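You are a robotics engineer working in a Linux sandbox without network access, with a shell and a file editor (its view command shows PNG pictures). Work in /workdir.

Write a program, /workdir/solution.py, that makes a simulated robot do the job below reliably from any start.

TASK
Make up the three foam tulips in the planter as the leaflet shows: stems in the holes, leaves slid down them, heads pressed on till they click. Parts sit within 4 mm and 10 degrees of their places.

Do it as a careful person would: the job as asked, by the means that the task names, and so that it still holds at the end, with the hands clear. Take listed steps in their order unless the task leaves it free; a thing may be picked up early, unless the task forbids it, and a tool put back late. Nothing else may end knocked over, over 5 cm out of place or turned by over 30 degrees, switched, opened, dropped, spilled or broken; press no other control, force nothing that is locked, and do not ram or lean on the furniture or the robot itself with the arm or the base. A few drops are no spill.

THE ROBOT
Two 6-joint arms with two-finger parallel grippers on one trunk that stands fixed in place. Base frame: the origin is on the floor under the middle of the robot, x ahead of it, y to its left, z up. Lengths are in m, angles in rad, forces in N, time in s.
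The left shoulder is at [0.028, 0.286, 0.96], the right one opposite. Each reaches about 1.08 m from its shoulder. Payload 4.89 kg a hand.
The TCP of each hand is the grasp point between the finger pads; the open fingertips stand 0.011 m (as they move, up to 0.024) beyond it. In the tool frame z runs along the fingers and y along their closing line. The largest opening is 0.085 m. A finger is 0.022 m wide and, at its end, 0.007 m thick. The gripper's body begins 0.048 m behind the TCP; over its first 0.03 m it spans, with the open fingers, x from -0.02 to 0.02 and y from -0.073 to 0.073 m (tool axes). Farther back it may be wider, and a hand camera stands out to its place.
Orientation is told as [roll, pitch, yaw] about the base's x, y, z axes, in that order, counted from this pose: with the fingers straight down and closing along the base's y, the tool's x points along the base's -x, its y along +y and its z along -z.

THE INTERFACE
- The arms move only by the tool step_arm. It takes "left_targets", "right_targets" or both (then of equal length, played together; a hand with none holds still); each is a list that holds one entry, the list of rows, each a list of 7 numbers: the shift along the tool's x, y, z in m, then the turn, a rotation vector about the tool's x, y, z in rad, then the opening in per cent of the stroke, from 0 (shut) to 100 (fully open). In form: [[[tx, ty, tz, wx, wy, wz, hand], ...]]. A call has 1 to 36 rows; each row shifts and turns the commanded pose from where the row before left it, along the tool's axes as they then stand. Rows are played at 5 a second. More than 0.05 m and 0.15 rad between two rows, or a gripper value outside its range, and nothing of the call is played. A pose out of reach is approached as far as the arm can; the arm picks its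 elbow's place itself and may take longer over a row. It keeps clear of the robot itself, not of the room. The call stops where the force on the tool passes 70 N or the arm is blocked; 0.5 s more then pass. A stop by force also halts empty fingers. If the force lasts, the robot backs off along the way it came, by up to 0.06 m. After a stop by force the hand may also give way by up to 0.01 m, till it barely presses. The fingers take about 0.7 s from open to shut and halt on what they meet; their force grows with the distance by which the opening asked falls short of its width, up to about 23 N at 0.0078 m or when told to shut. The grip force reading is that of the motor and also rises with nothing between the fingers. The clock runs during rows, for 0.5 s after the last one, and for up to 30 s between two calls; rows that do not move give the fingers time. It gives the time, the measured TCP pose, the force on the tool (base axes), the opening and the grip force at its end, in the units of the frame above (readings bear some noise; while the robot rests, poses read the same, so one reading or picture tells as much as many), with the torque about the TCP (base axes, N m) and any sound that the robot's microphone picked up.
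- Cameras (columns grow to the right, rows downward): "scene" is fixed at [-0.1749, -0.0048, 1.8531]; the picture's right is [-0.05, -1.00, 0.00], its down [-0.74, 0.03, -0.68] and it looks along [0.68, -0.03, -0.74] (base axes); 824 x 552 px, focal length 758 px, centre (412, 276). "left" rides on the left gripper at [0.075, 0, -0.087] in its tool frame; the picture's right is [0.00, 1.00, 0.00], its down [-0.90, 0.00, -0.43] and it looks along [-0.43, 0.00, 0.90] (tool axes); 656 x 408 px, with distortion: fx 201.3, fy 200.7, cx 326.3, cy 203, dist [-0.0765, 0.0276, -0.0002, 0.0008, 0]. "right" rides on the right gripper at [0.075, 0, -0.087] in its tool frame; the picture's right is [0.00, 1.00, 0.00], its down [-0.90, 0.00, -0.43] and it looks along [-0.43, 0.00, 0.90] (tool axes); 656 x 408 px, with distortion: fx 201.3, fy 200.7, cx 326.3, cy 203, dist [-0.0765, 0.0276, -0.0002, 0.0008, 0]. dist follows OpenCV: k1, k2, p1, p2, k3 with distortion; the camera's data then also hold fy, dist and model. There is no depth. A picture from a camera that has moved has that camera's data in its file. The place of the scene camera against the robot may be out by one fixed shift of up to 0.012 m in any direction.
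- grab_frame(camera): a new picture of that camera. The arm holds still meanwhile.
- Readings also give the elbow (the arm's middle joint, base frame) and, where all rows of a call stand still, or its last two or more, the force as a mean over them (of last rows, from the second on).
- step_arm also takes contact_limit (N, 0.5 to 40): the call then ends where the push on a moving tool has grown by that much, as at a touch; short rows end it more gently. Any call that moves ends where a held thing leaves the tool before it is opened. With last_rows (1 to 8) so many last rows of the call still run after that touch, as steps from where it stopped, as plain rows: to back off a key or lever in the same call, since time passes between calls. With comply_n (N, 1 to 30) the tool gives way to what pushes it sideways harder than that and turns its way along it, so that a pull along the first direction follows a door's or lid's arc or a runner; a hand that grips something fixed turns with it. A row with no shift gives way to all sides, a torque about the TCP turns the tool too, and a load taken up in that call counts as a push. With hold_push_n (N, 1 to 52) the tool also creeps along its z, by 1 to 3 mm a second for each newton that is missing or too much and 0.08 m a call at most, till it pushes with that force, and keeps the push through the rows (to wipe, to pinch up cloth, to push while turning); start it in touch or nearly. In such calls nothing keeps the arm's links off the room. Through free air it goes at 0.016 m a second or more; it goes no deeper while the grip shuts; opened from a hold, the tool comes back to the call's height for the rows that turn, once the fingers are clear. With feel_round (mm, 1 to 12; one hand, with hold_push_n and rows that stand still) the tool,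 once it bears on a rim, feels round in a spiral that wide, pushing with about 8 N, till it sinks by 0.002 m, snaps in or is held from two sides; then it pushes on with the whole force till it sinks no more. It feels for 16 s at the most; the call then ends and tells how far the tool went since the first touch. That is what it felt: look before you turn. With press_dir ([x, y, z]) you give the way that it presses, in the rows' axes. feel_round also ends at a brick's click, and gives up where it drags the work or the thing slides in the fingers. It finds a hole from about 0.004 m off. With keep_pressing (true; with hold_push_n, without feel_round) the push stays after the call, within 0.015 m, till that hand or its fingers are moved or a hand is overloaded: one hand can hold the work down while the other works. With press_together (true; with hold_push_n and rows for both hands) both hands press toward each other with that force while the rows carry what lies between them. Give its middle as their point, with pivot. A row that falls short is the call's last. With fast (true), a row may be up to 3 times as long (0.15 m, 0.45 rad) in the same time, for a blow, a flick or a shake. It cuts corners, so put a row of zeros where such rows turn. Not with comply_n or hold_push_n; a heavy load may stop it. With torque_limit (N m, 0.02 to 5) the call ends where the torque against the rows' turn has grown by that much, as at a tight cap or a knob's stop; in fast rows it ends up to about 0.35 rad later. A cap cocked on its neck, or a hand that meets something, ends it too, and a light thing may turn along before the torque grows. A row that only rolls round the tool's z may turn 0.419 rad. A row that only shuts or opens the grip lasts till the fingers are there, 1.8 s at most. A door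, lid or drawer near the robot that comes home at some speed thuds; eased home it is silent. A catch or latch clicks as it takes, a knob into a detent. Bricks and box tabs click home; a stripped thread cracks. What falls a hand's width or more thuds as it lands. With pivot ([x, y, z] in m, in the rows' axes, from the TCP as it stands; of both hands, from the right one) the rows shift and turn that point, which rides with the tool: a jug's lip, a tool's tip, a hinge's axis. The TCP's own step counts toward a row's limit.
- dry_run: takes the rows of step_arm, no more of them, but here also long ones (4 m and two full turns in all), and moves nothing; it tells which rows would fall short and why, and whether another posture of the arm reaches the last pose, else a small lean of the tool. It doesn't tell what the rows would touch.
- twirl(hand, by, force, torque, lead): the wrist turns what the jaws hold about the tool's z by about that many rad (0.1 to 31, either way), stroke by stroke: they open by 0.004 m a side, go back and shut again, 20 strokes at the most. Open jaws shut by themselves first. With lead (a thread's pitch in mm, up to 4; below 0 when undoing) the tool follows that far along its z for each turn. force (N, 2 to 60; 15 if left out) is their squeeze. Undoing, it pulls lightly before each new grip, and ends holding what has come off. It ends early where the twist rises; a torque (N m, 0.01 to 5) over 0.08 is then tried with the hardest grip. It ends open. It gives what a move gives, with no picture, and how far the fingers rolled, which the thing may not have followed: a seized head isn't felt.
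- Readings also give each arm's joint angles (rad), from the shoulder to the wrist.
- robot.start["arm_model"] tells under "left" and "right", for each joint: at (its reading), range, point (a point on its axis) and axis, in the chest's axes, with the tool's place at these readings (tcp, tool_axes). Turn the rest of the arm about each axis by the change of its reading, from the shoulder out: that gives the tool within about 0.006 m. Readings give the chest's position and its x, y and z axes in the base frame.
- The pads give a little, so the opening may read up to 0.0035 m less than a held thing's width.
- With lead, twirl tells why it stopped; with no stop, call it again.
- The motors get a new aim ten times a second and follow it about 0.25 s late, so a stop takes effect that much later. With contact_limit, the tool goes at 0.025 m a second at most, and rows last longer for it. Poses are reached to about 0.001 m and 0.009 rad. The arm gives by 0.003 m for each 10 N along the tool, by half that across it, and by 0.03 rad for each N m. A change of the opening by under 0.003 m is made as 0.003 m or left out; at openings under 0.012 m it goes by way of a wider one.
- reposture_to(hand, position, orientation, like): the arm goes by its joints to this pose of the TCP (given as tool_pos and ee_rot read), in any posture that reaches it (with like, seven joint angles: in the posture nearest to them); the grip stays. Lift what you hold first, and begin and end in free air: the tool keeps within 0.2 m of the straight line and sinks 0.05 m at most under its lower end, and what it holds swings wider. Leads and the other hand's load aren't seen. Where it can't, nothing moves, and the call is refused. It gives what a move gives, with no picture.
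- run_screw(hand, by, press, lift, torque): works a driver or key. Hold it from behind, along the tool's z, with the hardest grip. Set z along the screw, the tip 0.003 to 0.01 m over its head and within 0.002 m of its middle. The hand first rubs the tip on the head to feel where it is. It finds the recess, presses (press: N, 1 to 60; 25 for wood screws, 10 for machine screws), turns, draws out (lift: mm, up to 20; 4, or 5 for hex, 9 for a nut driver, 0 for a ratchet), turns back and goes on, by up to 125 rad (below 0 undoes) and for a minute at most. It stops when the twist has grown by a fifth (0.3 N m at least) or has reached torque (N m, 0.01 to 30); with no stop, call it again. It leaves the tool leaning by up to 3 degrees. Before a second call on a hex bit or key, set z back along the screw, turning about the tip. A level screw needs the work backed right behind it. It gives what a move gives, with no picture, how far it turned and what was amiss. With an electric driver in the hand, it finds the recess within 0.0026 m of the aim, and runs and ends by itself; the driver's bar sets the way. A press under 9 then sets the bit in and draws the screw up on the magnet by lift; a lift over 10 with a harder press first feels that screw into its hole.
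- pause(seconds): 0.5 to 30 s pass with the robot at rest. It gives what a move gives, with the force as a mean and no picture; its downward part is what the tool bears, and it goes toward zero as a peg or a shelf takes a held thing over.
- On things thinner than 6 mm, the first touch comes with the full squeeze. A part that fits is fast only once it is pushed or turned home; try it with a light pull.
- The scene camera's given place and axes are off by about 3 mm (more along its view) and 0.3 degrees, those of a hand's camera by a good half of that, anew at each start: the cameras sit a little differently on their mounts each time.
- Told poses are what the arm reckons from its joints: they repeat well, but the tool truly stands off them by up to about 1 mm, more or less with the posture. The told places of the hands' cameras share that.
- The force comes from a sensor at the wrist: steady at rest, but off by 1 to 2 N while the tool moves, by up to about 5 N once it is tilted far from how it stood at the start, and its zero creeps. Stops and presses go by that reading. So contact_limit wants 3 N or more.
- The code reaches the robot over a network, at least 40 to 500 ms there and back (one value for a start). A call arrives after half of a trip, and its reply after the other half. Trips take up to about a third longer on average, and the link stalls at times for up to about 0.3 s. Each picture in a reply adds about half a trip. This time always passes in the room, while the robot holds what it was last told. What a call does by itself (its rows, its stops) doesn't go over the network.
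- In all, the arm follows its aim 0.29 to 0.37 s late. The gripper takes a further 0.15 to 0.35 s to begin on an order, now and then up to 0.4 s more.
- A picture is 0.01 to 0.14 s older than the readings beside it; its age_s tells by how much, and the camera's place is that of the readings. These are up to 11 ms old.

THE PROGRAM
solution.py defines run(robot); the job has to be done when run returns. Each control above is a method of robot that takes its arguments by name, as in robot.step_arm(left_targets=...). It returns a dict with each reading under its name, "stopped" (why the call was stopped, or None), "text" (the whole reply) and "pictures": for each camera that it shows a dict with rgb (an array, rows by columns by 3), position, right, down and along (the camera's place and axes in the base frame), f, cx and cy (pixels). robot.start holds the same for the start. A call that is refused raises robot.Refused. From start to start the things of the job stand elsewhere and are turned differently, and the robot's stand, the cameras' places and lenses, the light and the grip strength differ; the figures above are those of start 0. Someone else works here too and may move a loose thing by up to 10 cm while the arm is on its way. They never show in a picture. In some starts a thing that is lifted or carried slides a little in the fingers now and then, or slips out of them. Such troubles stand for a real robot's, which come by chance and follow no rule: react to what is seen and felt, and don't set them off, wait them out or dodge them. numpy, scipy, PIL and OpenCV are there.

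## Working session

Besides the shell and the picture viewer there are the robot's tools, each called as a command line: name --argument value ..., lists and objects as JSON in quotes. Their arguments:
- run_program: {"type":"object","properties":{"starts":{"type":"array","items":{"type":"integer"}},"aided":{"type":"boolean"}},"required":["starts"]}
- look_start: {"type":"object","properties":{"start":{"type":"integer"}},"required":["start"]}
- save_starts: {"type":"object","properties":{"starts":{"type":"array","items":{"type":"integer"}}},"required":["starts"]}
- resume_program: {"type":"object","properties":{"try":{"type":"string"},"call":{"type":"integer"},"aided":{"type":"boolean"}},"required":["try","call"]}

Start 0 reads:
clock: 0.0
left_tool_pos: [0.5347, 0.1678, 1.0789]
left_ee_rot: [-0.002, 0.0, 0.0]
left_wrist_force: [0.0, 0.0, 0.0]
left_torque: [0.0, 0.0, 0.0]
left_finger_gap: 0.0853
left_grip_force: 0.2
left_joint angles: [0.236, 0.079, 0.0, 1.653, 1.731, 1.569, 0.236]
left_elbow: [0.091, 0.405, 1.384]
right_tool_pos: [0.597, -0.3102, 1.0207]
right_ee_rot: [0.0, 0.0, 0.002]
right_wrist_force: [0.0, 0.0, 0.0]
right_torque: [0.0, 0.0, 0.0]
right_finger_gap: 0.0853
right_grip_force: 0.1
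right_joint angles: [-0.045, 0.136, 0.0, 1.742, 1.876, 1.571, -0.047]
right_elbow: [0.118, -0.416, 1.3811]
chest position: [0.0001, 0.0, 0.96]
chest axes: [[1.0, 0.0002, 0.0], [-0.0002, 1.0, 0.0], [0.0, 0.0, 1.0]]
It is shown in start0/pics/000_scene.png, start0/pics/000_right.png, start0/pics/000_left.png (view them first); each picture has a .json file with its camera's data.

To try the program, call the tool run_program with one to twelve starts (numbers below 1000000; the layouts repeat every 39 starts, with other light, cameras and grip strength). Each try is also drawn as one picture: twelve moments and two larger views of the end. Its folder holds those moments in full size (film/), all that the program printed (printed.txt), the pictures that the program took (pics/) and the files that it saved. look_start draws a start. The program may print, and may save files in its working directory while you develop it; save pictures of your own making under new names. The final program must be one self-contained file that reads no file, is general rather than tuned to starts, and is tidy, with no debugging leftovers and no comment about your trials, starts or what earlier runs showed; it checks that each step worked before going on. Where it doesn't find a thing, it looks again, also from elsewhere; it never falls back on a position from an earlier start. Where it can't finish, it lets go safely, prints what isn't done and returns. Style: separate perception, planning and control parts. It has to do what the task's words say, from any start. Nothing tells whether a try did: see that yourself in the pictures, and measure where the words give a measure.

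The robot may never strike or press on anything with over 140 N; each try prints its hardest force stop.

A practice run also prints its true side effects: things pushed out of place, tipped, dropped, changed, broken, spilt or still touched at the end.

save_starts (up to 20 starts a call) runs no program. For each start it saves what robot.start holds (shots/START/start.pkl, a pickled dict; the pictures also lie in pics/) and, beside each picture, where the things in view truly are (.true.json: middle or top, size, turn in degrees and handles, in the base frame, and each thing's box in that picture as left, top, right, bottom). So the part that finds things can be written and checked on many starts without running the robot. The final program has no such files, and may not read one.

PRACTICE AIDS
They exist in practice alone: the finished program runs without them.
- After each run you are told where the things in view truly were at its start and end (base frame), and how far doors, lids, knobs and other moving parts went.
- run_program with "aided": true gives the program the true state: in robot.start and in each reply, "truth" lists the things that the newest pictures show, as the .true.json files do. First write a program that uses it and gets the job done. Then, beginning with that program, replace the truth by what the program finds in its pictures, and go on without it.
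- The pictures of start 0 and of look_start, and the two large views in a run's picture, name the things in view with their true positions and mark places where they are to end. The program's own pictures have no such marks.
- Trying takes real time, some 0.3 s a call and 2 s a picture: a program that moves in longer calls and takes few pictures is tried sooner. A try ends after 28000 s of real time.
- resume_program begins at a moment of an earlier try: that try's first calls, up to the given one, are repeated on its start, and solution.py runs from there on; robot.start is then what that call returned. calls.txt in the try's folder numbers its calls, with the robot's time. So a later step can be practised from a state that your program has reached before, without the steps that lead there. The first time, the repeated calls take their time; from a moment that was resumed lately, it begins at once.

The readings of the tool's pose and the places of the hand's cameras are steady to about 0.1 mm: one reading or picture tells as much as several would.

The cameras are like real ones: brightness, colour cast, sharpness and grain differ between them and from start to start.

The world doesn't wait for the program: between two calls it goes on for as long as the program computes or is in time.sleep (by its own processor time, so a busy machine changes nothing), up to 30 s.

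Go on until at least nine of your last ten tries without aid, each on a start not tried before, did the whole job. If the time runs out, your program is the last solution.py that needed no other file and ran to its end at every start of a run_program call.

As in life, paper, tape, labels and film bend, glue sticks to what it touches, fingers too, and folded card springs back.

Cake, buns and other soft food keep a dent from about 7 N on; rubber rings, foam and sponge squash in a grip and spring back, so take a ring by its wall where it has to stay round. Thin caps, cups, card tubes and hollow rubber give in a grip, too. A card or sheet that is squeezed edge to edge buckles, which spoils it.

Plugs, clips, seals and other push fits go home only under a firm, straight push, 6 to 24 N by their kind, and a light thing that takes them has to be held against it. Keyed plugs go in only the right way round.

```bash
cd /workdir; ls -laR . | head -50; cat start0/pics/*.json; nproc; free -g; python3 -V; pip list 2>/dev/null
```

```text
.:
total 16
drwxr-xr-x  4 agent agent 4096 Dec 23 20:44 .
drwxr-xr-x 22 root  root  4096 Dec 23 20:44 ..
drwxr-xr-x  2 agent agent 4096 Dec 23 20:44 pics
drwxr-xr-x  3 agent agent 4096 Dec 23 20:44 start0

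./pics:
total 8
drwxr-xr-x 2 agent agent 4096 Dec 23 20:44 .
drwxr-xr-x 4 agent agent 4096 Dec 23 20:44 ..

./start0:
total 12
drwxr-xr-x 3 agent agent 4096 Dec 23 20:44 .
drwxr-xr-x 4 agent agent 4096 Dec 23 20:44 ..
drwxr-xr-x 2 agent agent 4096 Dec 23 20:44 pics

./start0/pics:
total 1448
drwxr-xr-x 2 agent agent   4096 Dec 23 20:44 .
drwxr-xr-x 3 agent agent   4096 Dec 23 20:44 ..
-rw-r--r-- 1 agent agent    273 Jan  1  1970 000_left.json
-rw-r--r-- 1 agent agent 412086 Jan  1  1970 000_left.png
-rw-r--r-- 1 agent agent    275 Jan  1  1970 000_right.json
-rw-r--r-- 1 agent agent 415885 Jan  1  1970 000_right.png
-rw-r--r-- 1 agent agent    198 Jan  1  1970 000_scene.json
-rw-r--r-- 1 agent agent 629375 Jan  1  1970 000_scene.png
{"position": [0.4588, 0.168, 1.1657], "right": [-0.0022, 1.0, -0.0024], "down": [0.9032, 0.003, 0.4293], "along": [0.4293, -0.0012, -0.9032], "f": 201.3, "cx": 326.3, "cy": 203.0, "fy": 200.7, "dist": [-0.0765, 0.0276, -0.0002, 0.0008, 0], "model": "radial", "age_s": 0.03}{"position": [0.5211, -0.3113, 1.1074], "right": [-0.0027, 1.0, 0.0005], "down": [0.9034, 0.0022, 0.4288], "along": [0.4288, 0.0016, -0.9034], "f": 201.3, "cx": 326.3, "cy": 203.0, "fy": 200.7, "dist": [-0.0765, 0.0276, -0.0002, 0.0008, 0], "model": "radial", "age_s": 0.055}{"position": [-0.1749, -0.0048, 1.8531], "right": [-0.0457, -0.999, 0.0], "down": [-0.736, 0.0337, -0.6761], "along": [0.6754, -0.0309, -0.7368], "f": 758.3, "cx": 412.0, "cy": 276.0, "age_s": 0.09}2
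               total        used        free      shared  buff/cache   available
Mem:               3           0           3           0           0           3
Swap:              0           0           0
Python 3.13.15
```

View /workdir/start0/pics/000_scene.png

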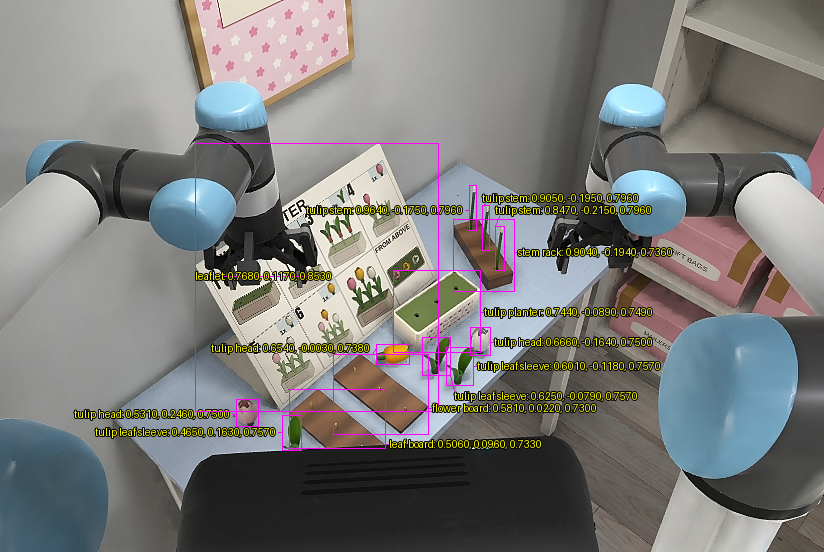

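View /workdir/start0/pics/000_right.png

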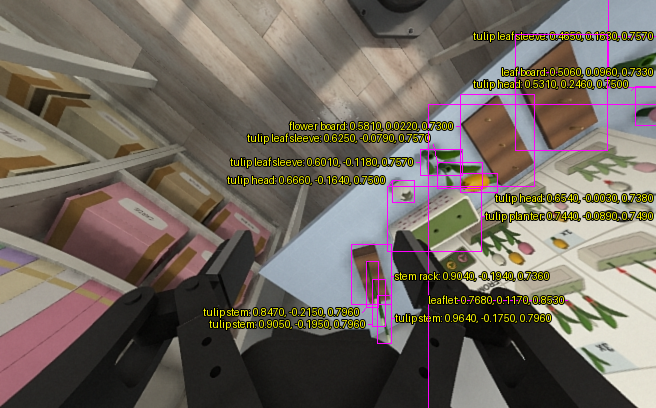

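View /workdir/start0/pics/000_left.png

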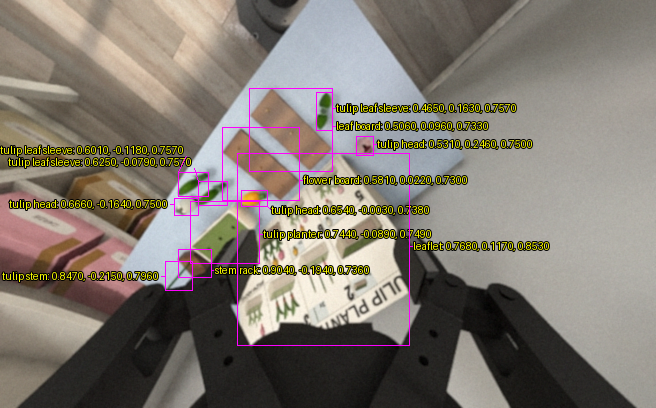

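save_starts --starts '[0,1,2,3,4,5,6,7,8,9,10,11,12,13,14,15,16,17,18,19]'

```text
shots/0: start.pkl, pics/000_scene.true.json, pics/000_right.true.json, pics/000_left.true.json
shots/1: start.pkl, pics/000_scene.true.json, pics/000_right.true.json, pics/000_left.true.json
shots/2: start.pkl, pics/000_scene.true.json, pics/000_right.true.json, pics/000_left.true.json
shots/3: start.pkl, pics/000_scene.true.json, pics/000_right.true.json, pics/000_left.true.json
shots/4: start.pkl, pics/000_scene.true.json, pics/000_right.true.json, pics/000_left.true.json
shots/5: start.pkl, pics/000_scene.true.json, pics/000_right.true.json, pics/000_left.true.json
shots/6: start.pkl, pics/000_scene.true.json, pics/000_right.true.json, pics/000_left.true.json
shots/7: start.pkl, pics/000_scene.true.json, pics/000_right.true.json, pics/000_left.true.json
shots/8: start.pkl, pics/000_scene.true.json, pics/000_right.true.json, pics/000_left.true.json
shots/9: start.pkl, pics/000_scene.true.json, pics/000_right.true.json, pics/000_left.true.json
shots/10: start.pkl, pics/000_scene.true.json, pics/000_right.true.json, pics/000_left.true.json
shots/11: start.pkl, pics/000_scene.true.json, pics/000_right.true.json, pics/000_left.true.json
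shots/12: start.pkl, pics/000_scene.true.json, pics/000_right.true.json, pics/000_left.true.json
shots/13: start.pkl, pics/000_scene.true.json, pics/000_right.true.json, pics/000_left.true.json
shots/14: start.pkl, pics/000_scene.true.json, pics/000_right.true.json, pics/000_left.true.json
shots/15: start.pkl, pics/000_scene.true.json, pics/000_right.true.json, pics/000_left.true.json
shots/16: start.pkl, pics/000_scene.true.json, pics/000_right.true.json, pics/000_left.true.json
shots/17: start.pkl, pics/000_scene.true.json, pics/000_right.true.json, pics/000_left.true.json
shots/18: start.pkl, pics/000_scene.true.json, pics/000_right.true.json, pics/000_left.true.json
shots/19: start.pkl, pics/000_scene.true.json, pics/000_right.true.json, pics/000_left.true.json
```

look_start --start 1

```text
clock: 0.0
left_tool_pos: [0.5362, 0.1646, 0.9795]
left_ee_rot: [0.0, 0.0, 0.0]
left_wrist_force: [0.0, 0.0, 0.0]
left_torque: [0.0, 0.0, 0.0]
left_finger_gap: 0.0852
left_grip_force: 0.0
left_joint angles: [0.243, 0.152, 0.0, 1.834, 1.988, 1.571, 0.243]
left_elbow: [0.1212, 0.3981, 1.3799]
right_tool_pos: [0.5931, -0.3304, 1.0589]
right_ee_rot: [0.0, 0.002, 0.0]
right_wrist_force: [0.0, 0.0, 0.0]
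right_torque: [0.0, 0.0, 0.0]
right_finger_gap: 0.0852
right_grip_force: 0.1
right_joint angles: [-0.084, 0.096, 0.0, 1.686, 1.78, 1.571, -0.084]
right_elbow: [0.101, -0.4159, 1.383]
chest position: [0.0, -0.0, 0.9599]
chest axes: [[1.0, 0.0002, 0.0], [-0.0002, 1.0, 0.0], [0.0, 0.0, 1.0]]
pictures: runs/002_start1/pics/000_scene.png, runs/002_start1/pics/000_right.png, runs/002_start1/pics/000_left.png
```

save_starts --starts '[20,21,22,23,24,25,26,27,28,29,30,31,32,33,34,35,36,37,38,39]'

```text
shots/20: start.pkl, pics/000_scene.true.json, pics/000_right.true.json, pics/000_left.true.json
shots/21: start.pkl, pics/000_scene.true.json, pics/000_right.true.json, pics/000_left.true.json
shots/22: start.pkl, pics/000_scene.true.json, pics/000_right.true.json, pics/000_left.true.json
shots/23: start.pkl, pics/000_scene.true.json, pics/000_right.true.json, pics/000_left.true.json
shots/24: start.pkl, pics/000_scene.true.json, pics/000_right.true.json, pics/000_left.true.json
shots/25: start.pkl, pics/000_scene.true.json, pics/000_right.true.json, pics/000_left.true.json
shots/26: start.pkl, pics/000_scene.true.json, pics/000_right.true.json, pics/000_left.true.json
shots/27: start.pkl, pics/000_scene.true.json, pics/000_right.true.json, pics/000_left.true.json
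shots/28: start.pkl, pics/000_scene.true.json, pics/000_right.true.json, pics/000_left.true.json
shots/29: start.pkl, pics/000_scene.true.json, pics/000_right.true.json, pics/000_left.true.json
shots/30: start.pkl, pics/000_scene.true.json, pics/000_right.true.json, pics/000_left.true.json
shots/31: start.pkl, pics/000_scene.true.json, pics/000_right.true.json, pics/000_left.true.json
shots/32: start.pkl, pics/000_scene.true.json, pics/000_right.true.json, pics/000_left.true.json
shots/33: start.pkl, pics/000_scene.true.json, pics/000_right.true.json, pics/000_left.true.json
shots/34: start.pkl, pics/000_scene.true.json, pics/000_right.true.json, pics/000_left.true.json
shots/35: start.pkl, pics/000_scene.true.json, pics/000_right.true.json, pics/000_left.true.json
shots/36: start.pkl, pics/000_scene.true.json, pics/000_right.true.json, pics/000_left.true.json
shots/37: start.pkl, pics/000_scene.true.json, pics/000_right.true.json, pics/000_left.true.json
shots/38: start.pkl, pics/000_scene.true.json, pics/000_right.true.json, pics/000_left.true.json
shots/39: start.pkl, pics/000_scene.true.json, pics/000_right.true.json, pics/000_left.true.json
```

```bash
cd /workdir; ls -R shots/0 runs; cat shots/0/pics/000_scene.true.json; python3 -c "
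import pickle
d=pickle.load(open('shots/0/start.pkl','rb'))
for k,v in d.items():
    if k=='pictures':
        for c,p in v.items(): print(c,{a:(b if a!='rgb' else b.shape) for a,b in p.items()})
    else: print(k,repr(v))
"; python3 -c "
import numpy,scipy,cv2,PIL;print(numpy.__version__,scipy.__version__,cv2.__version__,PIL.__version__)
import importlib
for m in ['matplotlib','sklearn','torch','skimage','numba','mujoco']:
    try: importlib.import_module(m); print(m,'yes')
    except Exception as e: print(m,'no')
"; which gcc g++ cc
```

```text
runs:
002_start1

runs/002_start1:
pics

runs/002_start1/pics:
000_left.json
000_left.png
000_right.json
000_right.png
000_scene.json
000_scene.png

shots/0:
pics
start.pkl

shots/0/pics:
000_left.json
000_left.png
000_left.true.json
000_right.json
000_right.png
000_right.true.json
000_scene.json
000_scene.png
000_scene.true.json
{"time_s": 0.0, "things": [{"name": "tulip planter", "centre": [0.744, -0.089, 0.749], "size": [0.164, 0.074, 0.058], "yaw": -50.0, "tilt": 0, "foot_top_z": [0.72, 0.778], "box": [393, 270, 480, 352]}, {"name": "tulip stem", "centre": [0.847, -0.215, 0.796], "size": [0.006, 0.006, 0.14], "yaw": -71.0, "tilt": 1, "foot_top_z": [0.726, 0.866], "box": [495, 226, 504, 270]}, {"name": "tulip stem", "centre": [0.905, -0.195, 0.796], "size": [0.006, 0.006, 0.14], "yaw": -71.0, "tilt": 1, "foot_top_z": [0.726, 0.866], "box": [482, 205, 489, 250]}, {"name": "tulip stem", "centre": [0.964, -0.175, 0.796], "size": [0.006, 0.006, 0.14], "yaw": -71.0, "tilt": 1, "foot_top_z": [0.726, 0.866], "box": [469, 185, 476, 230]}, {"name": "tulip leaf sleeve", "centre": [0.465, 0.163, 0.757], "size": [0.064, 0.019, 0.075], "yaw": -10.0, "tilt": 0, "foot_top_z": [0.72, 0.795], "box": [282, 415, 301, 450]}, {"name": "tulip leaf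 sleeve", "centre": [0.625, -0.079, 0.757], "size": [0.064, 0.019, 0.075], "yaw": 128.0, "tilt": 0, "foot_top_z": [0.72, 0.795], "box": [422, 337, 450, 375]}, {"name": "tulip leaf sleeve", "centre": [0.601, -0.118, 0.757], "size": [0.064, 0.019, 0.075], "yaw": -50.0, "tilt": 0, "foot_top_z": [0.72, 0.795], "box": [446, 347, 473, 385]}, {"name": "tulip head", "centre": [0.531, 0.246, 0.75], "size": [0.035, 0.035, 0.06], "yaw": -90.0, "tilt": 0, "foot_top_z": [0.72, 0.78], "box": [236, 399, 258, 426]}, {"name": "tulip head", "centre": [0.654, -0.003, 0.738], "size": [0.035, 0.035, 0.06], "yaw": -173.0, "tilt": 98, "foot_top_z": [0.709, 0.766], "box": [376, 344, 409, 364]}, {"name": "tulip head", "centre": [0.666, -0.164, 0.75], "size": [0.035, 0.035, 0.06], "yaw": -104.0, "tilt": 0, "foot_top_z": [0.72, 0.78], "box": [470, 327, 490, 355]}, {"name": "leaf board", "centre": [0.506, 0.096, 0.733], "size": [0.07, 0.168, 0.026], "yaw": -45.0, "tilt": 0, "foot_top_z": [0.72, 0.746], "box": [289, 389, 385, 448]}, {"name": "leaflet", "centre": [0.768, 0.117, 0.853], "size": [0.42, 0.193, 0.265], "yaw": -44.0, "tilt": 0, "foot_top_z": [0.72, 0.985], "box": [195, 143, 438, 411]}, {"name": "flower board", "centre": [0.581, 0.022, 0.73], "size": [0.07, 0.168, 0.02], "yaw": -45.0, "tilt": 0, "foot_top_z": [0.72, 0.74], "box": [333, 354, 428, 434]}, {"name": "stem rack", "centre": [0.904, -0.194, 0.736], "size": [0.056, 0.168, 0.032], "yaw": -71.0, "tilt": 0, "foot_top_z": [0.72, 0.752], "box": [453, 219, 514, 291]}]}stopped None
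text 'clock: 0.0\nleft_tool_pos: [0.5347, 0.1678, 1.0789]\nleft_ee_rot: [-0.002, 0.0, 0.0]\nleft_wrist_force: [0.0, 0.0, 0.0]\nleft_torque: [0.0, 0.0, 0.0]\nleft_finger_gap: 0.0853\nleft_grip_force: 0.2\nleft_joint angles: [0.236, 0.079, 0.0, 1.653, 1.731, 1.569, 0.236]\nleft_elbow: [0.091, 0.405, 1.384]\nright_tool_pos: [0.597, -0.3102, 1.0207]\nright_ee_rot: [0.0, 0.0, 0.002]\nright_wrist_force: [0.0, 0.0, 0.0]\nright_torque: [0.0, 0.0, 0.0]\nright_finger_gap: 0.0853\nright_grip_force: 0.1\nright_joint angles: [-0.045, 0.136, 0.0, 1.742, 1.876, 1.571, -0.047]\nright_elbow: [0.118, -0.416, 1.3811]\nchest position: [0.0001, 0.0, 0.96]\nchest axes: [[1.0, 0.0002, 0.0], [-0.0002, 1.0, 0.0], [0.0, 0.0, 1.0]]'
clock 0.0
left_tool_pos [0.5347, 0.1678, 1.0789]
left_ee_rot [-0.002, 0.0, 0.0]
left_wrist_force [0.0, 0.0, 0.0]
left_torque [0.0, 0.0, 0.0]
left_finger_gap 0.0853
left_grip_force 0.2
left_joint angles [0.236, 0.079, 0.0, 1.653, 1.731, 1.569, 0.236]
left_elbow [0.091, 0.405, 1.384]
right_tool_pos [0.597, -0.3102, 1.0207]
right_ee_rot [0.0, 0.0, 0.002]
right_wrist_force [0.0, 0.0, 0.0]
right_torque [0.0, 0.0, 0.0]
right_finger_gap 0.0853
right_grip_force 0.1
right_joint angles [-0.045, 0.136, 0.0, 1.742, 1.876, 1.571, -0.047]
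right_elbow [0.118, -0.416, 1.3811]
chest position [0.0001, 0.0, 0.96]
chest axes [[1.0, 0.0002, 0.0], [-0.0002, 1.0, 0.0], [0.0, 0.0, 1.0]]
scene {'position': array([-0.1749, -0.0048,  1.8531]), 'right': array([-0.0457, -0.999 ,  0.    ]), 'down': array([-0.736 ,  0.0337, -0.6761]), 'along': array([ 0.6754, -0.0309, -0.7368]), 'f': 758.3, 'cx': 412.0, 'cy': 276.0, 'age_s': 0.09, 'rgb': (552, 824, 3)}
right {'position': array([ 0.5211, -0.3113,  1.1074]), 'right': array([-2.7e-03,  1.0e+00,  5.0e-04]), 'down': array([0.9034, 0.0022, 0.4288]), 'along': array([ 0.4288,  0.0016, -0.9034]), 'f': 201.3, 'cx': 326.3, 'cy': 203.0, 'fy': 200.7, 'dist': array([-0.0765,  0.0276, -0.0002,  0.0008,  0.    ]), 'model': 'radial', 'age_s': 0.055, 'rgb': (408, 656, 3)}
left {'position': array([0.4588, 0.168 , 1.1657]), 'right': array([-0.0022,  1.    , -0.0024]), 'down': array([0.9032, 0.003 , 0.4293]), 'along': array([ 0.4293, -0.0012, -0.9032]), 'f': 201.3, 'cx': 326.3, 'cy': 203.0, 'fy': 200.7, 'dist': array([-0.0765,  0.0276, -0.0002,  0.0008,  0.    ]), 'model': 'radial', 'age_s': 0.03, 'rgb': (408, 656, 3)}
arm_model {'left': {'at': [0.23579, 0.07906, 0.0, 1.65248, 1.73172, 1.56923, 0.23614], 'range': [[-2.96706, 2.96706], [-1.65806, 1.95477], [0.0, 0.0], [0.03491, 2.86234], [-1.15192, 4.76475], [-2.96706, 2.96706], [-3.05433, 3.05433]], 'point': [[0.06, 0.42, 0.0], [0.0278, 0.2858, 0.0], [0.0278, 0.2858, 0.0], [0.091, 0.4054, 0.4237], [0.4672, 0.3149, 0.361], [0.4376, 0.1915, 0.361], [0.5348, 0.1679, 0.261]], 'axis': [[0.0, 0.0, -1.0], [0.2336, 0.9723, 0.0], [0.0, 0.0, 0.0], [0.2336, 0.9723, 0.0], [-0.2336, -0.9723, 0.0], [0.9723, -0.2336, 0.0004], [0.0, 0.0016, 1.0]], 'slides': [False, False, False, False, False, False, False], 'tcp': [0.5348, 0.1677, 0.119], 'tool_axes': [[-1.0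, -0.0003, 0.0], [-0.0003, 1.0, -0.0016], [0.0, -0.0016, -1.0]]}, 'right': {'at': [-0.04608, 0.13648, 0.0, 1.74097, 1.87693, 1.5701, -0.04695], 'range': [[-2.96706, 2.96706], [-1.65806, 1.95477], [0.0, 0.0], [0.03491, 2.86234], [-1.15192, 4.76475], [-2.96706, 2.96706], [-3.05433, 3.05433]], 'point': [[0.06, -0.42, 0.0], [0.0663, -0.2821, 0.0], [0.0663, -0.2821, 0.0], [0.1181, -0.4157, 0.421], [0.4914, -0.4329, 0.3027], [0.4972, -0.306, 0.3027], [0.5971, -0.3105, 0.2026]], 'axis': [[0.0, 0.0, 1.0], [0.046, 0.9989, 0.0], [0.0, 0.0, 0.0], [0.046, 0.9989, 0.0], [-0.046, -0.9989, 0.0], [-0.9989, 0.046, 0.0006], [-0.0006, 0.0008, -1.0]], 'slides': [False, False, False, False, False, False, False], 'tcp': [0.597, -0.3104, 0.0606], 'tool_axes': [[-1.0, -0.0009, 0.0006], [-0.0009, 1.0, 0.0008], [-0.0006, 0.0008, -1.0]]}}
2.3.5 1.16.1 4.12.0 12.3.0
matplotlib no
sklearn no
torch no
skimage no
numba no
mujoco yeswhich: no gcc in (/usr/local/sbin:/usr/local/bin:/usr/sbin:/usr/bin:/sbin:/bin)
which: no g++ in (/usr/local/sbin:/usr/local/bin:/usr/sbin:/usr/bin:/sbin:/bin)
which: no cc in (/usr/local/sbin:/usr/local/bin:/usr/sbin:/usr/bin:/sbin:/bin)
```

View /workdir/runs/002_start1/pics/000_scene.png

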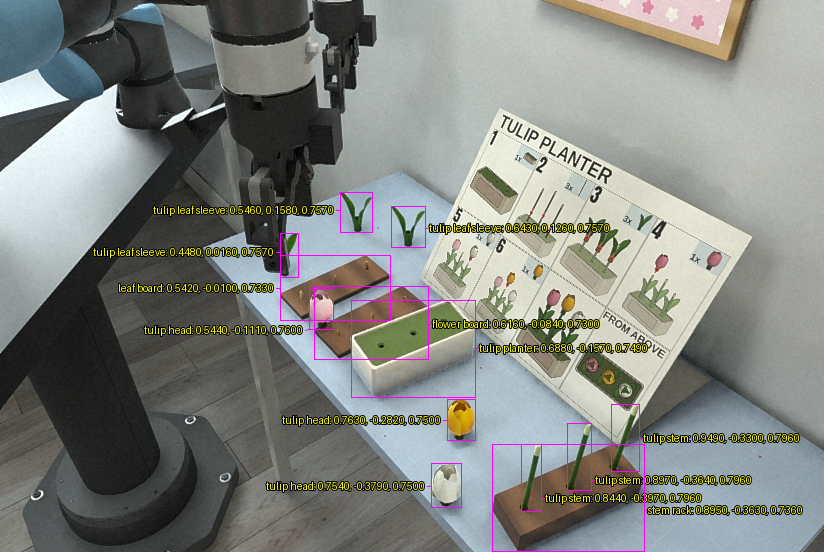

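```bash
cd /workdir; mkdir -p dev view; cat > dev/sheet.py <<'E'
import pickle,numpy as np,cv2,sys
for g in range(7):
    ims=[]
    for s in range(g*6,g*6+6):
        if s>39: ims.append(np.zeros((552,824,3),np.uint8)); continue
        d=pickle.load(open(f'shots/{s}/start.pkl','rb'))
        p=d['pictures']['scene']
        im=p['rgb'][:,:,::-1].copy()
        print(s,im.shape,p['position'],p['along'],p['f'],d['left_tool_pos'],d['right_tool_pos'],d['chest position'])
        im=cv2.resize(im,(824,552))
        cv2.putText(im,str(s),(10,30),0,1,(0,0,255),2)
        ims.append(im)
    cv2.imwrite(f'view/sheet{g}.png',np.vstack([np.hstack(ims[i:i+2]) for i in (0,2,4)]))
E
python3 dev/sheet.py
```

```text
0 (552, 824, 3) [-0.1749 -0.0048  1.8531] [ 0.6754 -0.0309 -0.7368] 758.3 [0.5347, 0.1678, 1.0789] [0.597, -0.3102, 1.0207] [0.0001, 0.0, 0.96]
1 (552, 824, 3) [ 0.7811 -0.8253  1.4175] [-0.0988  0.7729 -0.6268] 670.1 [0.5362, 0.1646, 0.9795] [0.5931, -0.3304, 1.0589] [0.0, -0.0, 0.9599]
2 (552, 824, 3) [ 0.8374 -0.9583  1.7619] [-0.1382  0.6789 -0.7211] 758.3 [0.5422, 0.1402, 1.0677] [0.5775, -0.2936, 1.0394] [0.0002, 0.0, 0.96]
3 (552, 824, 3) [-0.0897  0.05    1.3129] [ 0.8306 -0.1808 -0.5268] 679.0 [0.615, 0.1818, 0.9992] [0.6972, -0.3874, 1.0494] [0.0001, -0.0, 0.9601]
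4 (552, 824, 3) [ 0.6963 -0.6395  1.5906] [ 0.0799  0.5067 -0.8584] 758.3 [0.5562, 0.074, 1.0365] [0.5599, -0.3267, 0.9976] [0.0, -0.0001, 0.9602]
5 (552, 824, 3) [ 0.7528 -0.7497  1.4959] [-0.1442  0.7216 -0.6771] 758.3 [0.5195, 0.2103, 0.9855] [0.525, -0.319, 1.0764] [-0.0002, -0.0001, 0.96]
6 (552, 824, 3) [ 0.8644 -0.9656  1.6588] [-0.1803  0.7533 -0.6325] 758.3 [0.524, 0.1986, 1.031] [0.655, -0.3775, 1.0739] [-0.0, -0.0001, 0.96]
7 (552, 824, 3) [0.0783 0.1091 1.5581] [ 0.6143 -0.1811 -0.768 ] 607.5 [0.5511, 0.2233, 1.0437] [0.6729, -0.2251, 1.0518] [0.0, 0.0002, 0.96]
8 (552, 824, 3) [ 0.9237 -0.8111  1.3859] [-0.3607  0.7242 -0.5877] 651.8 [0.5504, 0.1066, 1.083] [0.5601, -0.3851, 0.9897] [0.0002, 0.0002, 0.96]
9 (552, 824, 3) [0.0361 0.0462 1.4414] [ 0.7046 -0.235  -0.6696] 616.7 [0.5565, 0.0682, 1.0642] [0.6293, -0.3679, 1.0517] [-0.0, -0.0001, 0.9601]
10 (552, 824, 3) [ 0.163  -0.0934  1.5838] [ 0.5694  0.0346 -0.8213] 573.2 [0.5379, 0.1557, 1.0702] [0.5851, -0.3196, 0.9984] [0.0001, -0.0, 0.96]
11 (552, 824, 3) [ 0.6211 -0.927   1.3107] [ 0.0571  0.8628 -0.5023] 758.3 [0.6424, 0.0639, 0.9973] [0.6508, -0.4758, 1.0267] [0.0, 0.0, 0.9599]
12 (552, 824, 3) [ 0.1107 -0.0321  1.602 ] [ 0.5741 -0.086  -0.8143] 571.9 [0.5425, 0.1407, 1.0438] [0.596, -0.3612, 1.0212] [0.0002, -0.0002, 0.9601]
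13 (552, 824, 3) [ 0.8816 -0.7464  1.4706] [-0.2004  0.6952 -0.6903] 587.7 [0.6013, 0.1847, 1.0613] [0.5662, -0.2955, 0.9991] [-0.0001, 0.0, 0.96]
14 (552, 824, 3) [ 0.7023 -0.6108  1.5706] [-0.035   0.5686 -0.8219] 592.6 [0.5403, 0.1511, 0.9937] [0.5316, -0.2739, 1.0031] [0.0001, -0.0, 0.96]
15 (552, 824, 3) [-0.1304  0.1254  1.3812] [ 0.8266 -0.1829 -0.5323] 758.3 [0.5393, 0.1535, 1.0658] [0.6731, -0.3136, 1.0194] [-0.0, 0.0001, 0.96]
16 (552, 824, 3) [ 0.7727 -0.8338  1.446 ] [-0.1591  0.7349 -0.6593] 689.9 [0.5539, 0.0889, 1.0399] [0.5734, -0.5064, 1.0476] [-0.0, -0.0001, 0.96]
17 (552, 824, 3) [ 0.9179 -0.8535  1.3626] [-0.3122  0.7625 -0.5666] 756.1 [0.6021, 0.0901, 1.039] [0.5173, -0.3536, 0.9815] [0.0, 0.0, 0.9599]
18 (552, 824, 3) [-0.0895 -0.1054  1.3682] [ 0.823  -0.0347 -0.567 ] 688.1 [0.5555, 0.0765, 1.0608] [0.5725, -0.4183, 1.0793] [0.0001, 0.0, 0.9598]
19 (552, 824, 3) [ 0.1559 -1.0847  1.586 ] [ 0.3783  0.5801 -0.7214] 586.1 [0.5601, -0.0219, 1.0603] [0.2078, -0.9131, 0.9804] [-0.0001, 0.0001, 0.96]
20 (552, 824, 3) [ 0.7651 -0.8419  1.3661] [-0.146   0.7982 -0.5844] 685.9 [0.5966, 0.185, 1.0342] [0.6526, -0.4071, 1.0741] [-0.0001, 0.0001, 0.9599]
21 (552, 824, 3) [ 0.9994 -0.035   1.6233] [-0.4619  0.463  -0.7565] 758.3 [0.4039, 0.4704, 1.0598] [0.5607, 0.0008, 0.9937] [-0.0, -0.0002, 0.9601]
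22 (552, 824, 3) [-0.3139  0.1313  1.5799] [ 0.8083 -0.125  -0.5753] 758.3 [0.5378, 0.1554, 1.0071] [0.5885, -0.4027, 1.0631] [0.0, 0.0, 0.96]
23 (552, 824, 3) [ 0.0576 -0.0309  1.617 ] [ 0.4626 -0.4061 -0.7881] 663.1 [0.56, -0.026, 1.0775] [0.3491, -0.8985, 1.0444] [0.0001, -0.0001, 0.96]
24 (552, 824, 3) [ 0.1133 -0.1455  1.5544] [ 0.6071  0.0154 -0.7945] 563.9 [0.6779, 0.227, 1.0199] [0.6882, -0.3987, 1.0585] [0.0, -0.0001, 0.96]
25 (552, 824, 3) [-0.0951 -0.0639  1.3887] [ 0.8248 -0.0778 -0.56  ] 739.7 [0.5474, 0.1204, 0.9983] [0.6842, -0.4005, 1.0384] [0.0002, -0.0001, 0.96]
26 (552, 824, 3) [-0.0794 -0.0847  1.3765] [ 0.8208  0.0365 -0.57  ] 697.1 [0.5574, 0.2301, 1.0001] [0.5502, -0.3281, 1.0291] [-0.0001, -0.0, 0.9601]
27 (552, 824, 3) [9.1700e-02 1.5000e-03 1.5821e+00] [ 0.5944 -0.1596 -0.7882] 553.7 [0.5446, 0.1323, 1.0391] [0.6982, -0.3978, 1.0242] [-0.0, 0.0, 0.9598]
28 (552, 824, 3) [ 0.804  -0.7258  1.5473] [-0.2737  0.6338 -0.7235] 674.9 [0.5391, 0.153, 1.0346] [0.5836, -0.34, 1.0871] [0.0, 0.0001, 0.9601]
29 (552, 824, 3) [0.04   0.0672 1.468 ] [ 0.7118 -0.1437 -0.6875] 622.0 [0.6248, 0.2605, 1.0375] [0.6365, -0.4217, 1.0222] [-0.0001, -0.0001, 0.96]
30 (552, 824, 3) [ 0.1256 -0.1183  1.5848] [ 0.669  -0.0098 -0.7432] 758.3 [0.6286, 0.1258, 1.0594] [0.5789, -0.3459, 1.0357] [-0.0, -0.0001, 0.9602]
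31 (552, 824, 3) [0.0634 0.1316 1.4838] [ 0.6552 -0.2884 -0.6983] 560.1 [0.5396, 0.1521, 1.0801] [0.5108, -0.3732, 1.0849] [0.0, -0.0, 0.9601]
32 (552, 824, 3) [ 0.7721 -0.8184  1.419 ] [-0.1311  0.7238 -0.6774] 758.3 [0.5968, 0.0817, 1.0143] [0.6117, -0.3622, 1.0132] [-0.0, 0.0001, 0.9599]
33 (552, 824, 3) [ 0.8854 -0.7307  1.4721] [-0.3015  0.6376 -0.7089] 601.4 [0.5537, 0.0896, 1.0544] [0.5422, -0.457, 1.0206] [0.0, -0.0002, 0.9601]
34 (552, 824, 3) [-0.0859 -0.0899  1.3969] [ 0.7951 -0.0108 -0.6063] 740.5 [0.5394, 0.1537, 1.0682] [0.6414, -0.3592, 1.085] [0.0001, 0.0001, 0.9599]
35 (552, 824, 3) [ 0.9855 -0.795   1.3404] [-0.3355  0.7679 -0.5456] 692.2 [0.5174, 0.2148, 1.0382] [0.6519, -0.4133, 1.06] [-0.0, 0.0002, 0.9601]
36 (552, 824, 3) [ 0.1533 -0.0103  1.5912] [ 0.5867 -0.0837 -0.8055] 626.6 [0.5266, 0.1931, 0.9854] [0.6043, -0.3163, 1.0385] [-0.0001, -0.0, 0.96]
37 (552, 824, 3) [ 0.8683 -0.8363  1.8475] [-0.1784  0.5925 -0.7856] 758.3 [0.5461, 0.1273, 1.0793] [0.4847, -0.3647, 1.0721] [0.0002, 0.0, 0.96]
38 (552, 824, 3) [-0.0941  0.133   1.3371] [ 0.7937 -0.3048 -0.5264] 679.9 [0.5566, 0.0668, 1.082] [0.5974, -0.4526, 1.0376] [-0.0001, 0.0002, 0.9601]
39 (552, 824, 3) [-0.0438  0.1332  1.4499] [ 0.7581 -0.2072 -0.6184] 697.4 [0.5504, 0.2463, 1.0667] [0.5075, -0.238, 1.083] [0.0001, -0.0001, 0.9599]
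```

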